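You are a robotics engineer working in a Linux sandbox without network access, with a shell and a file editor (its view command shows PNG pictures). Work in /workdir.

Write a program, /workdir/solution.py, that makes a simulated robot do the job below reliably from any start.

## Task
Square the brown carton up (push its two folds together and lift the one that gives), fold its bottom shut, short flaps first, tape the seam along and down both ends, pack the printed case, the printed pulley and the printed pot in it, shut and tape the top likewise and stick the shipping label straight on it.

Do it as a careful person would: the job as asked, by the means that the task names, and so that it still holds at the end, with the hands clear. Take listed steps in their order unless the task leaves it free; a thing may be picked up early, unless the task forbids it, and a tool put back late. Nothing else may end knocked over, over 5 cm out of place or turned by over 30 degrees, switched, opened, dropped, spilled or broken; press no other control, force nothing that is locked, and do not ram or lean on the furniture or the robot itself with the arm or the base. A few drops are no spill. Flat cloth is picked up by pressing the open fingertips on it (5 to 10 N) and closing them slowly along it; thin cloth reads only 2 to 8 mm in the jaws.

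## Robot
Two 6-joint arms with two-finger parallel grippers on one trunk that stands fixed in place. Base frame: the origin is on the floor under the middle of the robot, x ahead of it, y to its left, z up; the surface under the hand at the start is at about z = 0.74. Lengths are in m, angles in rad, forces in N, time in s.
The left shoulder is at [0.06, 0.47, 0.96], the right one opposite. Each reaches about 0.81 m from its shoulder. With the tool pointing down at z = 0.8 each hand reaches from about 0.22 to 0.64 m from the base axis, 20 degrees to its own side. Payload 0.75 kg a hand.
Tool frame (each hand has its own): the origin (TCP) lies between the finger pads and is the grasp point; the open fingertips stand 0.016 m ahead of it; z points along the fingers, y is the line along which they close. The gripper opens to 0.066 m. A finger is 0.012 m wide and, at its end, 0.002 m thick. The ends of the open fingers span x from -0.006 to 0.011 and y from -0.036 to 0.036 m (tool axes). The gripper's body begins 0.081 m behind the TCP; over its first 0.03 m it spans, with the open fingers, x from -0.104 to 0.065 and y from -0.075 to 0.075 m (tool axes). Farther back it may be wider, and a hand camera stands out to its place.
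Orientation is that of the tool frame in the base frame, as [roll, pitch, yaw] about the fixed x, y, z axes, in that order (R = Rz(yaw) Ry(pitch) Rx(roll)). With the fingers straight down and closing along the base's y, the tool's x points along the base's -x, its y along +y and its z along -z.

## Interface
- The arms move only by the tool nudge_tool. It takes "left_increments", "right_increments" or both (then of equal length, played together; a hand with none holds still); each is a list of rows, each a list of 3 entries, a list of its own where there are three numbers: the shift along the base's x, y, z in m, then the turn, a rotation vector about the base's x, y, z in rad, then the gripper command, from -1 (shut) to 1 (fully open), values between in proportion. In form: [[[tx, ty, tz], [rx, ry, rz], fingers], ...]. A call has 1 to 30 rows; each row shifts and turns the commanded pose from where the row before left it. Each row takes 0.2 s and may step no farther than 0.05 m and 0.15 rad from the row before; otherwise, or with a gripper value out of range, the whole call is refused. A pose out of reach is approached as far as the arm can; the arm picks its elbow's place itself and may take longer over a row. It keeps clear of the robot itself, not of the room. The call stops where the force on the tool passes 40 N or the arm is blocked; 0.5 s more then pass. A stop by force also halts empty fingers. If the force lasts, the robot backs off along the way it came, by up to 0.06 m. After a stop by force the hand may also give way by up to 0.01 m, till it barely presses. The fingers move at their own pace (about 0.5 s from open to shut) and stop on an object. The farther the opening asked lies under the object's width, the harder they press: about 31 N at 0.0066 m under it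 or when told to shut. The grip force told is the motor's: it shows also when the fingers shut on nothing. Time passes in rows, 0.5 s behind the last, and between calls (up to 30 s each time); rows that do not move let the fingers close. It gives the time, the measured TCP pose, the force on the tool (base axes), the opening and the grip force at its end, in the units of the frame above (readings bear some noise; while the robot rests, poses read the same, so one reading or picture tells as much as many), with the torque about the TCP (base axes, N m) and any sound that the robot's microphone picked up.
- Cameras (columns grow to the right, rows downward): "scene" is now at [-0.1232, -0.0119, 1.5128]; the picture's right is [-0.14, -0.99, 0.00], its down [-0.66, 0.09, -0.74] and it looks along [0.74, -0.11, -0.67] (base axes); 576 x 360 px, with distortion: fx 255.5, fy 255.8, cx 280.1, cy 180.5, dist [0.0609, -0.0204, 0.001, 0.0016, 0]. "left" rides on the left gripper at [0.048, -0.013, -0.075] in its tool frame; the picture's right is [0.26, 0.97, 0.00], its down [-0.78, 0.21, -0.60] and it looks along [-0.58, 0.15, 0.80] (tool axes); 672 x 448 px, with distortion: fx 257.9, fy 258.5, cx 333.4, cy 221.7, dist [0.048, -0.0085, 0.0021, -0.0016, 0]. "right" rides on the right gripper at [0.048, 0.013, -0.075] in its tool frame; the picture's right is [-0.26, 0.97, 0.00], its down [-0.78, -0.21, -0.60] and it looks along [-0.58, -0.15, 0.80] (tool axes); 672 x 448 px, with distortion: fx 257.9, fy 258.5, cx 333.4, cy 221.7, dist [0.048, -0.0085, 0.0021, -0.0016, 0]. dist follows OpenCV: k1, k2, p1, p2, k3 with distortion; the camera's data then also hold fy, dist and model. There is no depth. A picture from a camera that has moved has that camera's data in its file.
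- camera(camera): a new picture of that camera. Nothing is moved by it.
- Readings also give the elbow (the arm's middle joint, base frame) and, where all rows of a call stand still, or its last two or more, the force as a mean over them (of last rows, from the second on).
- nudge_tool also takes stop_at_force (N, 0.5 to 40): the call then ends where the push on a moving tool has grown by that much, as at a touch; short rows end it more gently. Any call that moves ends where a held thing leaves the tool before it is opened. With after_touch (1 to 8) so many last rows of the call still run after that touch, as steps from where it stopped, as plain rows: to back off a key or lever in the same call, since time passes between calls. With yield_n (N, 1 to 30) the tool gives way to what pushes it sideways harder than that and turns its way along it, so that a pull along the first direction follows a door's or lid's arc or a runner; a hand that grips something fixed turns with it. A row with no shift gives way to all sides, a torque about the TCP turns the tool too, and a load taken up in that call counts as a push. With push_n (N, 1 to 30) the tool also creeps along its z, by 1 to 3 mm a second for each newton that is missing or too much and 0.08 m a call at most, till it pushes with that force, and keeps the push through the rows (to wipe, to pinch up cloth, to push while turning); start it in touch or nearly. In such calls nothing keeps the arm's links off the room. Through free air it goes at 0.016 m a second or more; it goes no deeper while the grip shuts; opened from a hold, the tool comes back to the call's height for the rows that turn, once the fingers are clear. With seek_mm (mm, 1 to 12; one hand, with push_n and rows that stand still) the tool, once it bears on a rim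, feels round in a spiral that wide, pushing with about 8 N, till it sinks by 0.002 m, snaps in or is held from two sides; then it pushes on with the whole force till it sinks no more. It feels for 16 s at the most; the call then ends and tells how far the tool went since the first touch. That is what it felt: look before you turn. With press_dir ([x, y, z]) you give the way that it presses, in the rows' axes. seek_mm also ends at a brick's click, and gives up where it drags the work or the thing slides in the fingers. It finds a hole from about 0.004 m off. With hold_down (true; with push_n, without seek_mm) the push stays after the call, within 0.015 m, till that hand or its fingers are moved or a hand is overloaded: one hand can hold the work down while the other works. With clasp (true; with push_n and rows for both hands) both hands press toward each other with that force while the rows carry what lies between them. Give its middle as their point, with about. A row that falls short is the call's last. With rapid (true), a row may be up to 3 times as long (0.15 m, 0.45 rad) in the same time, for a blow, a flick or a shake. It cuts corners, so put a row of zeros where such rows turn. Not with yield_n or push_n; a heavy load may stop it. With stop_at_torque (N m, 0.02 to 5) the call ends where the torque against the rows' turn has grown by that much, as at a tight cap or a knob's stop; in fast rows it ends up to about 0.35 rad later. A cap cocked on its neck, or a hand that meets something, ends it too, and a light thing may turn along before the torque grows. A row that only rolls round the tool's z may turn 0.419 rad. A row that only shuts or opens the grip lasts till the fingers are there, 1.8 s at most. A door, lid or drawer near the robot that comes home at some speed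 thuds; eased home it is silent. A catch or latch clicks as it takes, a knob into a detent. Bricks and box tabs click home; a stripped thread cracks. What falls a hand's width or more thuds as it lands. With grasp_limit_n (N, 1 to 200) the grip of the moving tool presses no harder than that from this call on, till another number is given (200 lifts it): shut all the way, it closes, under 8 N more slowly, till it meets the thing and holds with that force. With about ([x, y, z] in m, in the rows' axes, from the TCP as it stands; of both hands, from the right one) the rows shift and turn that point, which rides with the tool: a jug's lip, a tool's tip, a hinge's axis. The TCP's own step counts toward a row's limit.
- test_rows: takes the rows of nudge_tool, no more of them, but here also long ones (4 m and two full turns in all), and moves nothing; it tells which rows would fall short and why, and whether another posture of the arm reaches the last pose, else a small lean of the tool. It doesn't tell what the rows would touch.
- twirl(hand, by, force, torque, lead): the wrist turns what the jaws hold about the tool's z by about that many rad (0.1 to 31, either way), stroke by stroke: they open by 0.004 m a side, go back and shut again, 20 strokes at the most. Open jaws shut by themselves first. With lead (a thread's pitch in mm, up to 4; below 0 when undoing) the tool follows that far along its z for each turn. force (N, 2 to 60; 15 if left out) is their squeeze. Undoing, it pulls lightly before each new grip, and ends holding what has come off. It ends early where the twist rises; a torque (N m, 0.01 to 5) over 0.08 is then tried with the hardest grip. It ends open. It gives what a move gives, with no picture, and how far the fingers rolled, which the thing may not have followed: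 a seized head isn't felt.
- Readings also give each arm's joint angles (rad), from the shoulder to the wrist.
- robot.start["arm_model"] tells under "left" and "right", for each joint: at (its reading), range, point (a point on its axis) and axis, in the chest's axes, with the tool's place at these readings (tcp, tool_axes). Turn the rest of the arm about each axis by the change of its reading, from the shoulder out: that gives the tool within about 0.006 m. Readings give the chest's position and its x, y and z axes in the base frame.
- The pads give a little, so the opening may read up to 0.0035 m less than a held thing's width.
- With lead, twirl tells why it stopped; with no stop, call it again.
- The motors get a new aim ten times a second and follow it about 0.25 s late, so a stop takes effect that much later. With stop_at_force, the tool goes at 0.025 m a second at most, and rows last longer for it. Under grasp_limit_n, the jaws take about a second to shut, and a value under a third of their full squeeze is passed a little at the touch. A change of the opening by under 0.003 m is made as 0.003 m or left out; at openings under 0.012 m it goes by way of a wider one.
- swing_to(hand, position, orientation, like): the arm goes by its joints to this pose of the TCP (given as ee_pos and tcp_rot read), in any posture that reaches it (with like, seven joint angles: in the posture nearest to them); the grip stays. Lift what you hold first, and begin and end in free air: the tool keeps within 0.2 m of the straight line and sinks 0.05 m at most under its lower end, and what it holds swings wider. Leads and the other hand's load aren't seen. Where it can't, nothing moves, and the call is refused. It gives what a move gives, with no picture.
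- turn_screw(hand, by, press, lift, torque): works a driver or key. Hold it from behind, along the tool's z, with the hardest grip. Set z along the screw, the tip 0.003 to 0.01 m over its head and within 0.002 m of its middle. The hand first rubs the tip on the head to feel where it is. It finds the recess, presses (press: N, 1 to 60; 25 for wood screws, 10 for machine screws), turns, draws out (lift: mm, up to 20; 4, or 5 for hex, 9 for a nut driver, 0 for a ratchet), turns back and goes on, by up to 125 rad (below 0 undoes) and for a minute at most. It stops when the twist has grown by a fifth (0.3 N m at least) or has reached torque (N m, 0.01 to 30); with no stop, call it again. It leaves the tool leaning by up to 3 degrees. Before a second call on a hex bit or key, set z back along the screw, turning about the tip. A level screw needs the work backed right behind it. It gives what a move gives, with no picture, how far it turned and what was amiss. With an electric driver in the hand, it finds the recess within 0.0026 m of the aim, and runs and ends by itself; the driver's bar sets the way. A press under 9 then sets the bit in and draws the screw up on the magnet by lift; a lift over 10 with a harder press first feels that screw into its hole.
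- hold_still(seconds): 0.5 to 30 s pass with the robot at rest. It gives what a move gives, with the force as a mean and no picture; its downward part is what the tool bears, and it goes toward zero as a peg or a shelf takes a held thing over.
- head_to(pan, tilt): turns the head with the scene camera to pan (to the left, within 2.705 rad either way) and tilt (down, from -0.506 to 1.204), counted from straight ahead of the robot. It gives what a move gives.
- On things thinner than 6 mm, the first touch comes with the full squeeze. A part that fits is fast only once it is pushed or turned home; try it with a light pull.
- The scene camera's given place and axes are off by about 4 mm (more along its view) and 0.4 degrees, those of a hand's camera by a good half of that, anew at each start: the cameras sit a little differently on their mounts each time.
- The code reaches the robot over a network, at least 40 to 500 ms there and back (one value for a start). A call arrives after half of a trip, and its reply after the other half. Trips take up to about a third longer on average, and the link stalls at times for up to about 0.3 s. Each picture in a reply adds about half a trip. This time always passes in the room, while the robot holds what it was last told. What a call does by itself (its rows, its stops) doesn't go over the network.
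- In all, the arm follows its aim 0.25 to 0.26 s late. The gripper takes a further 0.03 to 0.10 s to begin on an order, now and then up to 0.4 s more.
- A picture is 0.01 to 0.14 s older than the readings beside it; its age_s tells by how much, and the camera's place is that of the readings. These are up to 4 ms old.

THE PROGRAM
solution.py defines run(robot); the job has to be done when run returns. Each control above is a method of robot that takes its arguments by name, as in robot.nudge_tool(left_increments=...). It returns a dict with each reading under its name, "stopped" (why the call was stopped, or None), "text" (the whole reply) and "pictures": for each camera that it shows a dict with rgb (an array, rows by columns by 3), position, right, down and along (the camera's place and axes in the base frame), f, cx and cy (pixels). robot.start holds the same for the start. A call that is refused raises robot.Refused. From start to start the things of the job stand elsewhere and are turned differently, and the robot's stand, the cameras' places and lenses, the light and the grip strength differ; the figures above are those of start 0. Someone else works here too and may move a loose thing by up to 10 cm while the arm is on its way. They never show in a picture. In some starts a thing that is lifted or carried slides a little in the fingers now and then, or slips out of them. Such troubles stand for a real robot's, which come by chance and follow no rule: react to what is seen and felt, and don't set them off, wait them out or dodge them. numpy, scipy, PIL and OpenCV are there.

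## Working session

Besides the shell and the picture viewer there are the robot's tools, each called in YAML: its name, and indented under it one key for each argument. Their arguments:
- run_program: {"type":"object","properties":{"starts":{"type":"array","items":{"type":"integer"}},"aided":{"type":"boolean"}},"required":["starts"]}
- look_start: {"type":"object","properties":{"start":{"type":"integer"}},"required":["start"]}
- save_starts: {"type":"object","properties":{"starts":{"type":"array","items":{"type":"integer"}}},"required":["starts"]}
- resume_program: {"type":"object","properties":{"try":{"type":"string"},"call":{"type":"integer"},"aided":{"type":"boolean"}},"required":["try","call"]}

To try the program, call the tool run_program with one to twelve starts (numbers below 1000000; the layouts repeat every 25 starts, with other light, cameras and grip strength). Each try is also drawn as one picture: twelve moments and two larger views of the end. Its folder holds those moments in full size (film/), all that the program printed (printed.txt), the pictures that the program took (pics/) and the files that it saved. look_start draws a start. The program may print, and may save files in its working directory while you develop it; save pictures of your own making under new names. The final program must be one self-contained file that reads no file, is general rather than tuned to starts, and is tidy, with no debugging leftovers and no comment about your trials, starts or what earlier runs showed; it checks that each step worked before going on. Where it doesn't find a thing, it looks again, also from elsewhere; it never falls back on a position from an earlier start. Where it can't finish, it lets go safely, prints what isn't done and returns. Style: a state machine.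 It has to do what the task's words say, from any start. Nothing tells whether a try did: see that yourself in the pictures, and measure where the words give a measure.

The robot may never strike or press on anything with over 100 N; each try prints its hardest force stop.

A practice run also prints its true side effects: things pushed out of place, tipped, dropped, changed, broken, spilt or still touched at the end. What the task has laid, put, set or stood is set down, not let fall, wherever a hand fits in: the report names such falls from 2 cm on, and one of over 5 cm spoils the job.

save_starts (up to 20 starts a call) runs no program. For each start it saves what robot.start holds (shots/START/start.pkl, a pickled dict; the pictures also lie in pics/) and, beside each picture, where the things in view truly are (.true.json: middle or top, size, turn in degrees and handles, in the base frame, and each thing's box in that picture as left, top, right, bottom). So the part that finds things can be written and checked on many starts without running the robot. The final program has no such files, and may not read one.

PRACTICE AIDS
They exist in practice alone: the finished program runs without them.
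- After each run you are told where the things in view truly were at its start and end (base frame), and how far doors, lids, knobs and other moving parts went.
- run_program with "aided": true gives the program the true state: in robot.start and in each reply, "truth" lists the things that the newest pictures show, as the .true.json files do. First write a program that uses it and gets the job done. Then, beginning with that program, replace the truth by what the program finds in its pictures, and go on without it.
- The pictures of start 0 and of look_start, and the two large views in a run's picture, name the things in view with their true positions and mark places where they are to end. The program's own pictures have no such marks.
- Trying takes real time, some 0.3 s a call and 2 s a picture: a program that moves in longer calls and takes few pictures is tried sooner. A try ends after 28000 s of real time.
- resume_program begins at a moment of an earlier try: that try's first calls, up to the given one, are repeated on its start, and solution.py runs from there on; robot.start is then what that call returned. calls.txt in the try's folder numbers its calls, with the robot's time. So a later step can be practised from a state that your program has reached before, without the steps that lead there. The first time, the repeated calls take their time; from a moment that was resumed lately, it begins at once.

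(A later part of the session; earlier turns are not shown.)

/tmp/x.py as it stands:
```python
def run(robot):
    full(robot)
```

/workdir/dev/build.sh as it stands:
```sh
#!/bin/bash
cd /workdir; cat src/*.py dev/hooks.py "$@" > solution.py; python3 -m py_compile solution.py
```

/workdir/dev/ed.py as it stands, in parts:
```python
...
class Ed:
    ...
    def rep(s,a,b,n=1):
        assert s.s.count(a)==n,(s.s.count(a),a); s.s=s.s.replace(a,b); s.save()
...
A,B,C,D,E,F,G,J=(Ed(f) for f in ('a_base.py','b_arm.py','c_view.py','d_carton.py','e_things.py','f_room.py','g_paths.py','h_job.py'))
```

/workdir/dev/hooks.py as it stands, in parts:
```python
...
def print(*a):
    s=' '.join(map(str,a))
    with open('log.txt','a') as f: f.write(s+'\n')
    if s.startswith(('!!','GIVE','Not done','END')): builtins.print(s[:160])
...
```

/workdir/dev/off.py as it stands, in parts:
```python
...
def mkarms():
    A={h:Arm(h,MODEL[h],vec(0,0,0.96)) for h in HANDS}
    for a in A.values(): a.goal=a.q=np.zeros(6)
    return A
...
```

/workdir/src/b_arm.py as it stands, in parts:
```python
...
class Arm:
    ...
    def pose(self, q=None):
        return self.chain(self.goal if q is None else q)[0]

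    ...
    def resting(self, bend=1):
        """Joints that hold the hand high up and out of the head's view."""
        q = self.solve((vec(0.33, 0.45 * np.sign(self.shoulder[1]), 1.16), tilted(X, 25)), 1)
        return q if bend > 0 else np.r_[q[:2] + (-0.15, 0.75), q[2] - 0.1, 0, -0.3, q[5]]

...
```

```bash
cd /workdir && cat src/c_view.py src/d_carton.py src/e_things.py
```

```text
# ---------------------------------------------------------------- cameras

class View:
    """An undistorted picture and the pose of its camera."""

    def __init__(self, picture, gains=1.0):
        self.p = np.array(picture["position"], float)
        self.R = Rotation.from_matrix(
            np.column_stack([picture["right"], picture["down"], picture["along"]])).as_matrix()
        self.given = self.p, self.R
        self.focal = vec(picture["f"], picture.get("fy", picture["f"]))
        self.centre = vec(picture["cx"], picture["cy"])
        K = np.eye(3)
        K[:2, :2], K[:2, 2] = np.diag(self.focal), self.centre
        self.raw = cv2.undistort(np.ascontiguousarray(picture["rgb"]), K,
                                 np.array(picture.get("dist", np.zeros(5)), float))
        self.joints = None
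        self.develop(gains)

    def develop(self, gains):
        """Takes out the camera's brightness and colour cast, and finds the edges."""
        self.rgb = np.clip(self.raw * gains, 0, 255).astype(np.uint8)
        self.hsv = cv2.cvtColor(self.rgb, cv2.COLOR_RGB2HSV)
        smooth = cv2.GaussianBlur(self.rgb.astype(np.float32), (0, 0), 0.8) + 8
        # the robot is dark and grey, and so is whatever the picture does not cover
        self.dark = (smooth[..., 0] < 1.3 * smooth[..., 2]) & (smooth.max(2) < 95)
        shade = np.log(smooth @ vec(0.25, 0.35, 0.4).astype(np.float32))
        self.slope = np.dstack([cv2.Sobel(shade, cv2.CV_32F, *order) / 4 for order in ((1, 0), (0, 1))]
                               + [np.ones_like(shade)])
        self.slope[ndimage.binary_dilation(self.dark, iterations=2, border_value=1)] = 0

    def project(self, points):
        local = (points - self.p) @ self.R
        return local[..., :2] / np.maximum(local[..., 2:], 1e-3) * self.focal + self.centre

    def rays(self, pixels):
        flat = (np.asarray(pixels, float) - self.centre) / self.focal
        return np.concatenate([flat, np.ones(flat.shape[:-1] + (1,))], -1) @ self.R.T

    def on_plane(self, pixels, point, normal=Z):
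        rays = self.rays(pixels)
        return self.p + rays * ((point - self.p) @ normal / (rays @ normal))[..., None]

    def sample(self, points, image=None):
        """The picture's values at a 2-d array of points; zero outside it."""
        pixels = self.project(points).astype(np.float32)
        return cv2.remap(self.rgb if image is None else image, pixels, None, cv2.INTER_LINEAR)


def grid(origin, first, second, sizes, step):
    """Points on a plane; the array's rows run along the first axis."""
    a, b = (np.arange(-size / 2, size / 2, step) for size in sizes)
    return origin + a[:, None, None] * first + b[None, :, None] * second


def balance(views):
    """Gains that give the table its usual colour in the pictures of one camera."""
    points = grid(vec(0.48, 0, TABLE), X, Y, (0.36, 0.9), 0.01)
    rgb = np.vstack([view.sample(points, view.raw).reshape(-1, 3) for view in views]).astype(float)
    gains = vec(200, 168, 126) / np.percentile(rgb[(rgb[:, 0] > 1.15 * rgb[:, 2]) & (rgb[:, 0] > 70)], 70, axis=0)
    for view in views:
        view.develop(gains)
    return gains


def grain_marks(view):
    """Marks in the table's grain: their places as seen from this view, and what they look like."""
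    points = grid(vec(0.52, 0, TABLE), X, Y, (0.66, 1.4), 0.001)
    grey = cv2.cvtColor(view.sample(points), cv2.COLOR_RGB2GRAY)
    usable = (grey > 70) & (norm(points - view.p, axis=2) < 0.6)
    keys, looks = cv2.SIFT_create(1500, contrastThreshold=0.01).detectAndCompute(
        grey, cv2.erode(usable.astype(np.uint8), np.ones((13, 13))))
    pixels = np.array([key.pt[::-1] for key in keys]).reshape(-1, 2)
    return points[0, 0] + 0.001 * np.pad(pixels, ((0, 0), (0, 1))), looks


def shared_marks(a, b):
    """Places of the marks that two views have in common, as each of them sees them."""
    near = (np.abs(a[0][:, None, 0] - b[0][:, 0]) < 0.07) & (np.abs(a[0][:, None, 1] - b[0][:, 1]) < 0.07)
    if near.sum() < 1000:
        return None
    pairs = [(m[0].queryIdx, m[0].trainIdx)
             for m in cv2.BFMatcher().knnMatch(a[1], b[1], 2, mask=near.astype(np.uint8))
             if len(m) == 2 and m[0].distance < 0.75 * m[1].distance]
    if len(pairs) < 15:
        return None
    first, second = (marks[0][list(index)] for marks, index in zip((a, b), zip(*pairs)))
    good = cv2.findHomography(first[:, :2], second[:, :2], cv2.RANSAC, 0.001)[1]
    if good is None or good.sum() < 12:
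        return None
    good = np.flatnonzero(good)
    good = good[np.linspace(0, len(good) - 1, min(len(good), 40)).astype(int)]
    return first[good], second[good]


def calibrate(arms, views):
    """Finds the errors of joints and camera mounts that make all views of the table agree.

    views is a list of (hand, View). Returns the numbers of agreeing marks for the two hands.
    """
    marks = [grain_marks(view) for _, view in views]
    index, rays = [], []
    for i, j in itertools.combinations(range(len(views)), 2):
        shared = shared_marks(marks[i], marks[j])
        if shared:
            index += [(i, j)] * len(shared[0])
            rays.append(np.stack([(points - views[k][1].p) @ views[k][1].R
                                  for k, points in zip((i, j), shared)], 1))
    if not rays:
        return [0, 0]
    index, rays = np.array(index), np.vstack(rays)
    spread = np.tile([0.005, 0.003, 0.003] + [0.04] * 3 + [0.0025] * 3 + [0.005] * 3, 2)
    heights = np.array([view.p[2] for _, view in views])[index].sum(1) - 2 * TABLE

    def errors(x):
        x = dict(zip(HANDS, (x * spread).reshape(2, 12)))
        p, R = map(np.array, zip(*(arms[h].camera(view, x[h][:6], x[h][6:]) for h, view in views)))
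        p, d = p[index], np.einsum("nkij,nkj->nki", R[index], rays)
        hits = p[..., :2] + d[..., :2] * (TABLE - p[..., 2:]) / d[..., 2:]
        return (hits[:, 0] - hits[:, 1]) * (heights / (p[..., 2].sum(1) - 2 * TABLE))[:, None]

    x = np.zeros(24)
    for tolerance in (0.03, 0.01, 0.004, 0.002, 0.002, 0.002):
        e = errors(x)
        J = np.array([(errors(x + 1e-4 * dx) - e).ravel() / 1e-4 for dx in np.eye(24)])
        weight = np.repeat(1 / (1 + (norm(e, axis=1) / tolerance) ** 2), 2) / 0.004 ** 2
        x -= np.linalg.solve((J * weight) @ J.T + np.eye(24), (J * weight) @ e.ravel() + x)
    for h, found in zip(HANDS, (x * spread).reshape(2, 12)):
        arm = arms[h]
        arm.goal, arm.q = arm.goal + found[:6] - arm.offset, arm.q + found[:6] - arm.offset
        arm.offset, arm.mount = found[:6], found[6:]
    for h, view in views:
        view.p, view.R = arms[h].camera(view, arms[h].offset, arms[h].mount)
    agreeing = index[norm(errors(x), axis=1) < 0.003]
    return [sum(views[i][0] == h for i in agreeing.ravel()) for h in HANDS]


# ---------------------------------------------------------------- the carton

class Carton:
    """Where the carton is and how it is folded.

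    Its axes: u along its length, v from bottom to top, w from the front wall to the back wall.
    `shear` is the angle between the walls; `flaps` holds how far the short and the long flaps
    are folded in, at the bottom and at the top.
    """
    LENGTH, WIDTH, BOARD = 0.22, 0.15, 0.0035       # inside, and the board's thickness
    SHORT_HINGE, LONG_HINGE, FLAP = 0.0465, 0.0505, 0.0755

    def __init__(self, place, yaw, up, shear=90, flaps=((0, 0), (0, 0))):
        """up: 0 lying on its front wall, -1 bottom up, 1 top up."""
        self.yaw, self.up, self.shear, self.flaps = yaw, up, shear, flaps
        self.u = heading(yaw)
        self.n = np.cross(Z, self.u)
        self.v = up * Z if up else self.n
        self.w = np.cross(self.u, self.v)
        self.R = np.column_stack([self.u, self.v, self.w])
        if not up:
            height = self.WIDTH / 2 * np.sin(rad(shear)) + self.BOARD
        else:
            height = self.LONG_HINGE + (self.BOARD if flaps[up < 0][1] > 45 else self.FLAP)
        self.centre = vec(place[0], place[1], TABLE + height)
        self.foot = vec(place[0], place[1], TABLE)
        self.lid = self.centre + (self.LONG_HINGE + self.BOARD) * Z
        self.top = self.lid[2] + self.FLAP * np.cos(rad(min(flaps[up > 0])))
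        self.track = np.column_stack([-self.u, self.n, Z])      # the tape's axes: ahead, across and up

    def but(self, **changes):
        return Carton(**{**dict(place=self.centre, yaw=self.yaw, up=self.up, shear=self.shear,
                                flaps=self.flaps), **changes})

    def folded(self, short, long):
        """The same carton with the flaps of its upper end folded so far."""
        flaps = list(self.flaps)
        flaps[self.up > 0] = short, long
        return self.but(flaps=tuple(flaps))

    def panels(self):
        """Outer faces of walls and flaps, each as a corner, two sides and whether it is a flap."""
        rise = self.u * np.cos(rad(self.shear)) + self.w * np.sin(rad(self.shear))
        corner = self.centre - self.LENGTH / 2 * self.u - self.WIDTH / 2 * rise
        panels = []
        for k, side in enumerate((self.LENGTH * self.u, self.WIDTH * rise,
                                  -self.LENGTH * self.u, -self.WIDTH * rise)):
            along = unit(side)
            out = np.cross(self.v, along)
            hinge = (self.LONG_HINGE, self.SHORT_HINGE)[k % 2]
            panels.append((corner + self.BOARD * out - hinge * self.v, side, 2 * hinge * self.v, False))
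            for end, angles in zip((-self.v, self.v), self.flaps):
                a = rad(angles[1 - k % 2])
                face = out * np.cos(a) + end * np.sin(a)
                panels.append((corner + hinge * end + self.BOARD * face + 0.003 * along, side - 0.006 * along,
                               self.FLAP * (end * np.cos(a) - out * np.sin(a)), True))
            corner = corner + side
        return panels

    def edges(self, spacing=0.012):
        """Points on the edges that show in pictures, and the edges' directions."""
        points, directions = [], []
        for corner, a, b, flap in self.panels():
            lines = [(corner, b), (corner + a, b)]
            if flap:
                lines.append((corner + b, a))
                if abs(unit(b) @ self.v) < 0.8:
                    lines.append((corner, a))
            for start, side in lines:
                count = int(norm(side) / spacing)
                points.append(start + np.outer((np.arange(count) + 0.5) / count, side))
                directions.append(np.tile(unit(side), (count, 1)))
        return np.vstack(points), np.vstack(directions)

    def outline(self):
        """Points round the carton where it meets the table."""
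        half = (self.LENGTH / 2 + self.WIDTH / 2 * abs(np.cos(rad(self.shear))) + self.BOARD,
                self.WIDTH / 2 + self.BOARD if self.up else self.LONG_HINGE + self.FLAP)
        line, ends = np.linspace(-1, 1, 9), np.repeat([-1, 1], 9)
        ring = np.vstack([np.column_stack([np.tile(line, 2), ends]), np.column_stack([ends, np.tile(line, 2)])])
        return self.foot + ring * half @ np.array([self.u, self.n])

    def hides(self, points, eye):
        hidden = np.zeros(len(points), bool)
        sight = eye - points
        for corner, a, b, _ in self.panels():
            normal = unit(np.cross(a, b))
            f = (corner - points) @ normal / (sight @ normal + 1e-9)
            hit = points + f[:, None] * sight - corner
            hidden |= ((f * norm(sight, axis=1) > 0.002) & (f < 1)
                       & (np.abs(hit @ unit(a) - norm(a) / 2) < norm(a) / 2 + 0.002)
                       & (np.abs(hit @ unit(b) - norm(b) / 2) < norm(b) / 2 - 0.001))
        return hidden


def support(views, carton, shifts=np.zeros((1, 3)), spacing=0.012):
    """How strongly the pictures show the carton's edges, for each shift of the carton."""
    points, directions = carton.edges(spacing)
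    total, count = 0.0, 0.0
    for view in views:
        seen = ~carton.hides(points, view.p) & ((points - view.p) @ view.R[:, 2] > 0.05)
        if not seen.any():
            continue
        along = view.project(points[seen] + 0.001 * directions[seen]) - view.project(points[seen])
        along /= norm(along, axis=1, keepdims=True) + 1e-9
        slope = view.sample(points[seen] + shifts[:, None], view.slope)
        across = np.abs(slope[..., 0] * along[:, 1] - slope[..., 1] * along[:, 0])
        askew = np.abs(slope[..., 0] * along[:, 0] + slope[..., 1] * along[:, 1])
        clear = np.maximum(across - askew, 0)
        total += (clear / (clear + 0.08) + 0.2 * (1 - slope[..., 2])).sum(1)
        count += seen.sum()
    return total / max(count, 1)


def search(views, guess, reach, swing, step=0.003, spacing=0.012):
    """The carton near a guess, within so many metres and degrees; and its support."""
    shifts = grid(np.zeros(3), X, Y, np.broadcast_to(2 * np.array(reach) + 1e-6, 2), step).reshape(-1, 3)
    best = (-1, guess)
    for angle in np.arange(-rad(swing), rad(swing) + 1e-6, step / 0.13):
        carton = guess.but(yaw=guess.yaw + angle)
        scores = support(views, carton, shifts, spacing)
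        if scores.max() > best[0]:
            best = scores.max(), carton.but(place=carton.centre + shifts[scores.argmax()])
    return best[::-1]


def strongest(found):
    return max(found, key=lambda pair: pair[1])


def locate(views, guess, reach=0.03, swing=10, shears=(0,)):
    """As search, but finely; and the shear may differ from the guess by one of these angles."""
    if reach > 0.05:
        guess, reach, swing = search(views, guess, reach, swing, 0.006, 0.02)[0], 0.015, 6
    rough = strongest(search(views, guess.but(shear=guess.shear + s), reach, swing) for s in shears)[0]
    return strongest(search(views, rough.but(shear=rough.shear + s), 0.003, 1.5, 0.001)
                     for s in ((-3, -1.5, 0, 1.5, 3) if len(shears) > 1 else (0,)))


def find_flat_carton(view):
    """The flat carton: a plain brown oblong on the grained table. Its slots tell which way round it lies."""
    step = 0.005
    points = grid(vec(0.48, 0, TABLE + 0.01), X, Y, (0.8, 1.1), step)
    shade = np.log(view.sample(points).astype(np.float32) + 8)
    grain = np.abs(cv2.Laplacian(shade[..., 2], cv2.CV_32F))
    brown = (shade[..., 0] - shade[..., 2] > 0.3) & (shade[..., 0] > np.log(80))
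    tint = shade[..., 0] - 2 * shade[..., 2]
    likely = brown * (np.clip(1 - grain / 0.06, 0, 1) + np.clip((tint - np.median(tint[brown])) / 0.2, -1, 1))
    cells, best = grid(np.zeros(3), X, Y, (0.505, 0.505), step) + step / 2, (-np.inf,)
    for yaw in np.arange(0, np.pi, rad(3)):
        outside = (np.abs(cells @ about_z(yaw)) - (0.185, 0.126, 1)).max(2)
        scores = cv2.filter2D(likely, -1, 1.0 * (outside < 0) - 0.7 * (np.abs(outside - 0.015) < 0.015),
                              borderType=cv2.BORDER_CONSTANT)
        if scores.max() > best[0]:
            best = scores.max(), points.reshape(-1, 3)[scores.argmax()], yaw
    return strongest(locate([view], Carton(best[1], yaw, 0, 2), 0.03, 8) for yaw in (best[2], best[2] - np.pi))


# ---------------------------------------------------------------- the other things

HUES = {"gun": (0, 7, 125), "pulley": (68, 20, 80), "case": (107, 10, 110), "pot": (131, 12, 90)}
PART_SIZES = {"case": (0.081, 0.053, 0.028), "pulley": (0.052, 0.052, 0.03), "pot": (0.054, 0.054, 0.04)}
PART_GIRTH = {"case": (0.001, 0.027), "pulley": (0.001, 0.019), "pot": (0.012, 0.036)}    # heights of full width
PART_FOOT = TABLE + 0.009
LABEL_SIZE, FEEDER_TOP = (0.114, 0.076), TABLE + 0.075
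# The tape gun's axes: x toward its nose, z along its roll.
HUB, HANDLE, ROLLER = vec(0.035, 0.008, 0), vec(-0.094, -0.016, 0), vec(0.141, -0.05, 0)


def coloured(view, name):
    hue, spread, saturation = HUES[name]
    return ((np.abs(wrap(view.hsv[..., 0] - float(hue), 180)) <= spread)
            & (view.hsv[..., 1] > saturation) & (view.hsv[..., 2] > 25))


def patches(view, mask, height, least, most):
    """Patches of a mask over the table whose area (m2) is within bounds, the largest first.

    Each comes as its pixels, laid on the level plane at this height.
    """
    count, labels, stats, _ = cv2.connectedComponentsWithStats(mask.astype(np.uint8))
    found = []
    for k in np.flatnonzero(stats[:, 4] > 15)[1:]:
        pixels = np.argwhere(labels == k)[:, ::-1]
        points = view.on_plane(pixels, height * Z)
        middle = points.mean(0)
        depth = (middle - view.p) @ view.R[:, 2]
        area = len(pixels) * depth ** 3 / view.focal.prod() / norm(middle - view.p)
        if 0.15 < middle[0] < 0.8 and abs(middle[1]) < 0.68 and least < area < most:
            found.append((area, points))
    return [points for _, points in sorted(found, key=lambda f: -f[0])]


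def find_part(view, name, foot=PART_FOOT):
    """Middle of the foot of a part that stands at this height, and the bearing of its longer side; or None."""
    mask = cv2.morphologyEx(coloured(view, name).astype(np.float32), cv2.MORPH_CLOSE, np.ones((3, 3)))
    low, high = foot + vec(*PART_GIRTH[name])
    for blob in patches(view, mask > 0, (low + high) / 2, 0.001, 0.008):
        points = grid(blob.mean(0) * LEVEL, X, Y, (0.13, 0.13), 0.001)
        plan = points[np.minimum(view.sample(points + low * Z, mask), view.sample(points + high * Z, mask)) > 0.5]
        if len(plan) > 600:
            return plan.mean(0) + foot * Z, bearing(np.linalg.eigh(np.cov(plan.T))[1][:, -1])
    return None


def find_gun(view):
    """Middle and bearing of the lying tape gun, from its red hub and handle; or None."""
    red = patches(view, coloured(view, "gun"), TABLE + 0.056, 0.0015, 0.007)
    for hub, handle in itertools.permutations(red, 2):
        long_hub, long_handle = (np.sqrt(np.linalg.eigvalsh(np.cov(p.T))[-1]) for p in (hub, handle))
        hub, handle = hub.mean(0), view.on_plane(view.project(handle.mean(0)), (TABLE + 0.029) * Z)
        if long_hub < 0.026 < long_handle and abs(norm((hub - handle)[:2]) - norm(HUB - HANDLE)) < 0.015:
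            yaw = bearing(hub - handle) - bearing(HUB - HANDLE)
            return vec(*((hub + handle - about_z(yaw) @ (HUB + HANDLE)) / 2)[:2], TABLE + 0.029), yaw
    return None


def find_handle(view, yaw):
    """As find_gun, from a near view of the handle alone and its rough bearing."""
    for points in patches(view, coloured(view, "gun"), TABLE + 0.038, 0.0015, 0.005):
        way = np.linalg.eigh(np.cov(points.T))[1][:, -1]
        way *= np.sign(way @ heading(yaw))
        low, high = np.percentile(points @ way, (1, 99))
        if 0.1 < high - low < 0.15:
            middle = points.mean(0) + ((low + high) / 2 - points.mean(0) @ way) * way
            return vec(*(middle - about_z(bearing(way)) @ HANDLE)[:2], TABLE + 0.029), bearing(way)
    return None


def whiteness(rgb):
    """1 for white paper, 0 for card, wood and whatever is dark."""
    rgb = rgb.astype(np.float32) + 1
    return np.clip((rgb[..., 2] / rgb[..., 0] - 0.72) / 0.12, 0, 1) * np.clip((rgb[..., 0] - 100) / 40, 0, 1)


def best_oblong(view, image, near, reach, yaws, step, fit, slant=np.eye(3)):
    """Where on a level or slanted plane an image best shows the label: place, bearing and score.

    fit(mean, outside, x, y) gives the scores; mean(cells) is the image's mean over these cells,
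    which lie so far outside the label's outline, at x along it and y across it.
    """
    points = grid(near, *slant.T[:2], np.broadcast_to(2 * np.array(reach) + 0.18, 2), step)
    plane = view.sample(points, image.astype(np.float32))
    cells = grid(np.zeros(3), X, Y, ((2 * int(0.09 / step) + 0.5) * step,) * 2, step) + step / 4
    found = []
    for yaw in yaws:
        x, y, _ = np.moveaxis(cells @ about_z(yaw), 2, 0)
        scores = fit(lambda part: cv2.filter2D(plane, -1, part / part.sum(), borderType=cv2.BORDER_CONSTANT),
                     np.maximum(np.abs(x) - LABEL_SIZE[0] / 2, np.abs(y) - LABEL_SIZE[1] / 2), x, y)
        found.append((points.reshape(-1, 3)[scores.argmax()], yaw, float(scores.max())))
    return max(found, key=lambda f: f[2])


def find_feeder(view):
    """The label on its feeder, by the dark rim round its held end. Its bearing points to that end."""
    def fit(mean, outside, x, y):
        rim = (np.abs(outside - 0.01) < 0.007) & (x > -0.02)
        sides = [mean(rim & side) for side in (y > 0.04, y < -0.04, x > 0.06)]
        return np.min(sides, 0) - mean(outside < -0.002)

    return best_oblong(view, (view.dark & view.raw.any(2)) - whiteness(view.rgb), vec(0.55, 0, FEEDER_TOP),
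                       (0.2, 0.45), rad(np.arange(-90, 90, 4)), 0.003, fit)


def find_label(view, near, yaw, reach=0.02, swing=10, droop=0):
    """The white label near a place, by its outline."""
    def fit(mean, outside, x, y):
        return mean(np.abs(outside + 0.002) < 0.002) - mean(np.abs(outside - 0.002) < 0.002)

    return best_oblong(view, whiteness(view.rgb), near, reach,
                       yaw + rad(np.arange(-swing, swing + 0.1, 1)), 0.001, fit,
                       turn(heading(yaw + np.pi / 2), rad(droop)))


def table_limits(view):
    """The x of the table's front edge, and of the white leaflet or wall behind the work."""
    points = grid(vec(0.55, 0, TABLE), X, Y, (0.8, 0.8), 0.004)
    rgb = view.sample(points).astype(np.float32)
    wood = (rgb[..., 0] > 1.2 * rgb[..., 2]) & (rgb[..., 0] > 130)
    white = ndimage.binary_opening(whiteness(rgb) > 0.5, np.ones((1, 30)))
    xs = points[:, 0, 0]
    return xs[(wood.mean(1) > 0.5).argmax()], xs[((white.any(1) & (xs > 0.6)) | (xs > 0.85)).argmax()]


def amber(rgb):
    """1 for tape, 0 for card and for whatever is pale or dark."""
    red, green, blue = np.moveaxis(rgb.astype(np.float32) + 4, -1, 0)
    return np.clip(((red - blue) / (red + blue) - 0.38) / 0.15, 0, 1) * (green > 0.4 * red) * (red > 40)


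def tape_on(view, points, across):
    """For each point, how much more the card looks like tape there than to both sides of it."""
    colour = view.sample(points[:, None] + np.arange(-0.06, 0.0601, 0.004)[:, None] * across).astype(np.float32) + 4
    tint = (colour[..., 0] - colour[..., 2]) / (colour[..., 0] + colour[..., 2])
    return np.median(tint[:, 12:19], 1) - np.median(np.hstack([tint[:, :5], tint[:, -5:]]), 1)


def find_seam(view, carton):
    """The shut carton, put right sideways and in its bearing by the dark line between its flaps."""
    along = np.arange(-0.11, 0.07, 0.003)
    points = carton.lid + along[:, None, None] * carton.u + np.arange(-0.04, 0.0401, 0.0005)[:, None] * carton.n
    shade = np.log(view.sample(points).astype(np.float32).sum(2) + 20)
    dark = np.clip(np.minimum(np.roll(shade, 6, 1), np.roll(shade, -6, 1)) - shade, 0, 0.4)
    score, aside, slope = max(
        (dark[np.arange(len(along)), np.rint(80 + (aside + slope * along) / 0.0005).astype(int)].mean(), aside, slope)
        for aside in np.arange(-0.02, 0.0201, 0.0005) for slope in np.arange(-0.14, 0.141, 0.005))
    return carton.but(place=carton.centre + aside * carton.n, yaw=carton.yaw + slope), score


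def find_roller(view, carton, near, reach):
    """Middle of the roller, seen from ahead, near a place; it may be so much higher or lower.

    Also gives the gun's lean to the left, from the place of the roll over it, and a score.
    """
    step = 0.001
    plane = amber(view.sample(grid(near + 0.06 * Z, Z, carton.n, (0.22, 0.16), step)))
    window = np.r_[np.full(6, -1 / 12), np.full(48, 1 / 48), np.full(6, -1 / 12)][None]
    strip = cv2.filter2D(plane, -1, window, borderType=cv2.BORDER_CONSTANT)
    rows = np.arange(50 - int(reach / step), 51 + int(reach / step))
    scores = np.array([strip[k - 4:k + 25].mean(0) + 0.5 * (strip[k - 10:k - 4].mean(0) - strip[k - 18:k - 12].mean(0))
                       * (reach > 0) for k in rows])
    k, middle = np.unravel_index(scores.argmax(), scores.shape)
    roll = strip[rows[k] + 80:rows[k] + 130].mean(0).argmax()
    return (near + step * ((rows[k] - 50) * Z + (middle - 80.5) * carton.n), (roll - middle) * step / 0.106,
            scores.max())
```

```bash
cd /workdir && cat dev/off.py dev/lg.sh dev/ed.py; ls runs | tail -8
```

```text
import glob,pickle,sys,time,os
for f in sorted(glob.glob('/workdir/src/*.py')): exec(compile(open(f).read(),f,'exec'))
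np.set_printoptions(precision=2,suppress=True,linewidth=200)
def mm(v): return (1e3*np.asarray(v)).round(1)
MODEL=pickle.load(open('/workdir/shots/0/start.pkl','rb'))['arm_model']
def mkarms():
    A={h:Arm(h,MODEL[h],vec(0,0,0.96)) for h in HANDS}
    for a in A.values(): a.goal=a.q=np.zeros(6)
    return A
def loadview(f,arms=None):
    d=pickle.load(open(f,'rb')); v=View(d['pic'],d.get('gains',1.0)); v.T=d['T']; v.truth={t['name'].replace('brown carton ',''):t for t in d['truth'] or []}; v.file=f; v.reply=d['r']
    h={'l':'left','r':'right','s':'scene'}[f[-5]]
    if h!='scene':
        a=(arms or mkarms())[h]; v.joints=np.array(d['r'][h+'_joint angles'])[Arm.JOINTS]*a.signs
    if 'pose' in d: v.p,v.R=d['pose']
    return h,v
def hsv(v): return cv2.cvtColor(v.rgb,cv2.COLOR_RGB2HSV)
def true_carton(T,seen=None):
    """centre, R, shear"""
    S={k:v for k,v in T.items() if seen is None or k in seen}
    th=S['left wall']['now'] if 'left wall' in S else 180-S['back wall']['now'] if 'back wall' in S else S['right wall']['now'] if 'right wall' in S else 90
    e=vec(np.cos(rad(th)),0,np.sin(rad(th))); P=[];Q=[];D=[];E=[]; f=-0.075*e
    M={'front':(f,0.0505,-X),'back':(f+0.15*e,0.0505,X),'left':(f+0.075*e-0.11*X,0.0465,e),'right':(f+0.075*e+0.11*X,0.0465,-e)}
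    for s_,(p,hv,ax) in M.items():
        for n,sg in (('bottom',-1),('top',1)):
            t=S.get(f'{s_} {n} flap')
            if t: P.append(p+sg*hv*Y); Q.append(t['pivot']); D.append(-sg*ax); E.append(t['axis'])
    if len(P)<2: return None
    for n in ('left wall','back wall'):
        if n in S: D.append(-Y); E.append(S[n]['axis'])
    P,Q,D,E=map(np.array,(P,Q,D,E))
    R=Rotation.align_vectors(np.vstack([Q-Q.mean(0),0.05*E]),np.vstack([P-P.mean(0),0.05*D]))[0].as_matrix()
    return Q.mean(0)-R@P.mean(0),R,th
def overlay(v,c,scale=3,box=None,im=None):
    pts,_=c.edges(0.006); pts=pts[~c.hides(pts,v.p)]
    if im is None: im=cv2.resize(v.rgb,None,fx=scale,fy=scale,interpolation=cv2.INTER_CUBIC)
    for p in (v.project(pts)+0.5)*scale-0.5: cv2.circle(im,(int(round(p[0])),int(round(p[1]))),1,(0,255,255),-1)
    return im if box is None else im[box[1]*scale:box[3]*scale,box[0]*scale:box[2]*scale]
class FakeRobot:
    start=pickle.load(open('/workdir/shots/0/start.pkl','rb'))
def layout_job(k):
    L=pickle.load(open('/workdir/dev/L.pkl','rb'))[k]; T=L['T']; j=Job(FakeRobot()); c,R,th=true_carton(T)
    j.carton=Carton(c,bearing(R[:,0]),0,2); j.room.front,back=L['lim']; j.room.put("leaflet", vec(back + 0.1, 0, 0), 0, (0.2, 1.2), 1.0)
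    g=L['gun'] or (vec(0.42,-0.34,0.769),0.0)
    if 'red tape gun' in T: g=vec(*T['red tape gun']['centre']),rad(T['red tape gun']['yaw'])
    t=T['shipping label']; G=globals(); old=G['find_gun'],G['find_part'],G['find_feeder']
    G['find_gun']=lambda v:g; G['find_part']=lambda v,n,f=0.749:(vec(*T['printed '+n]['centre'][:2],f),rad(T['printed '+n]['yaw'])); G['find_feeder']=lambda v:(vec(*t['centre']),rad(t['yaw']+90),1)
    j.note_things(None); G['find_gun'],G['find_part'],G['find_feeder']=old
    for h in HANDS: j.body.arms[h].goal=j.body.arms[h].resting()
    return j
#!/bin/bash
# lg.sh run from to : log lines whose call number is in range
awk -v a=$2 -v b=$3 '{n=$0; sub(/^[^0-9]*/,"",n); n=n+0; if ($0 ~ /^(#|==|!!|  #)/) cur=n; if (cur>=a && cur<=b) print}' /workdir/runs/$1/log.txt | sed -E 's/ u_z-?0.0[0-9] v_z-?[01].0[0-9]//; s/ None *$//' | cut -c1-${4:-150}
import re
class Ed:
    def __init__(s,f): s.f='/workdir/src/'+f; s.s=open(s.f).read()
    def rep(s,a,b,n=1):
        assert s.s.count(a)==n,(s.s.count(a),a); s.s=s.s.replace(a,b); s.save()
    def method(s,name,new):
        m=re.search(r'    def %s\(self.*?(?=\n    def |\n\n\n|\Z)'%name,s.s,re.S); assert m,name
        s.s=s.s[:m.start()]+new.rstrip('\n')+('\n' if m.group().endswith('\n') else '')+s.s[m.end():]; s.save()
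    def func(s,name,new):
        m=re.search(r'^def %s\(.*?(?=\n\n\n|\Z)'%name,s.s,re.S|re.M); assert m,name
        s.s=s.s[:m.start()]+new.rstrip('\n')+('\n' if m.end()==len(s.s) else '')+s.s[m.end():]; s.save()
    def save(s): open(s.f,'w').write(s.s)
A,B,C,D,E,F,G,J=(Ed(f) for f in ('a_base.py','b_arm.py','c_view.py','d_carton.py','e_things.py','f_room.py','g_paths.py','h_job.py'))
102_start20
103_start20
104_start0
104_start1
104_start2
104_start3
104_start4
104_start5
```

```bash
cd /workdir && cat > /tmp/t.py <<'E'
exec(open('/workdir/dev/off.py').read())
A=mkarms()
for h,a in A.items():
    print(h,a.limits.T, a.upper,a.fore,a.hand,a.crook)
    for b in (1,-1):
        q=a.resting(b); p,R=a.pose(q); print(b,q,p,R[:,2], p-R[:,2]*a.hand)
    q0=a.resting(1)
    for d1,d2,q5 in ((-0.15,0.75,-0.3),(0,0.5,-0.3),(0,0.3,-0.3)):
        pass
E
OMP_NUM_THREADS=1 python3 /tmp/t.py; grep -h "swing\|REFUSED" runs/104*/log.txt | head; grep -c swing runs/104*/calls.txt
```

```text
left [[-3.05 -1.82  0.03 -3.05 -1.83 -3.05]
 [ 3.05  1.22  3.11  3.05  2.2   3.05]] 0.30589151671793713 0.30006509293818234 0.199710840967635 0.1958067237036329
1 [-0.11 -0.53  1.79  0.05  1.45 -0.1 ] [0.33 0.45 1.16] [ 0.42 -0.   -0.91] [0.25 0.45 1.34]
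-1 [-0.26  0.22  1.69  0.   -0.3  -0.1 ] [0.65 0.32 1.13] [ 0.97 -0.25 -0.04] [0.45 0.37 1.14]
right [[-3.05 -1.82  0.03 -3.05 -1.83 -3.05]
 [ 3.05  1.22  3.11  3.05  2.2   3.05]] 0.3059053611821799 0.29996773159791706 0.1997151471471305 0.19607175865508064
1 [ 0.11 -0.53  1.79 -0.05  1.45  0.1 ] [ 0.33 -0.45  1.16] [ 0.42 -0.   -0.91] [ 0.25 -0.45  1.34]
-1 [-0.04  0.22  1.69  0.   -0.3   0.1 ] [ 0.67 -0.5   1.13] [ 1.   -0.04 -0.04] [ 0.47 -0.49  1.14]
  REFUSED swing_to it found no way there; nothing moved
runs/104_start0/calls.txt:2
runs/104_start1/calls.txt:4
runs/104_start2/calls.txt:4
runs/104_start3/calls.txt:4
runs/104_start4/calls.txt:4
runs/104_start5/calls.txt:4
```

```bash
cd /workdir && cat > /tmp/e.py <<'E'
exec(open('/workdir/dev/ed.py').read())
B.rep("np.r_[q[:2] + (-0.15, 0.75), q[2] - 0.1, 0, -0.3, q[5]]","q + (0, 0.25, 0.15, 0, -1.75, 0)")
E
python3 /tmp/e.py && OMP_NUM_THREADS=1 python3 /tmp/t.py | grep '^-1' && dev/build.sh /tmp/x.py
```

```text
-1 [-0.11 -0.28  1.94  0.05 -0.3  -0.1 ] [0.53 0.42 1.28] [ 0.97 -0.12  0.21] [0.33 0.44 1.24]
-1 [ 0.11 -0.28  1.94 -0.05 -0.3   0.1 ] [ 0.53 -0.42  1.28] [0.97 0.12 0.21] [ 0.33 -0.44  1.24]
```

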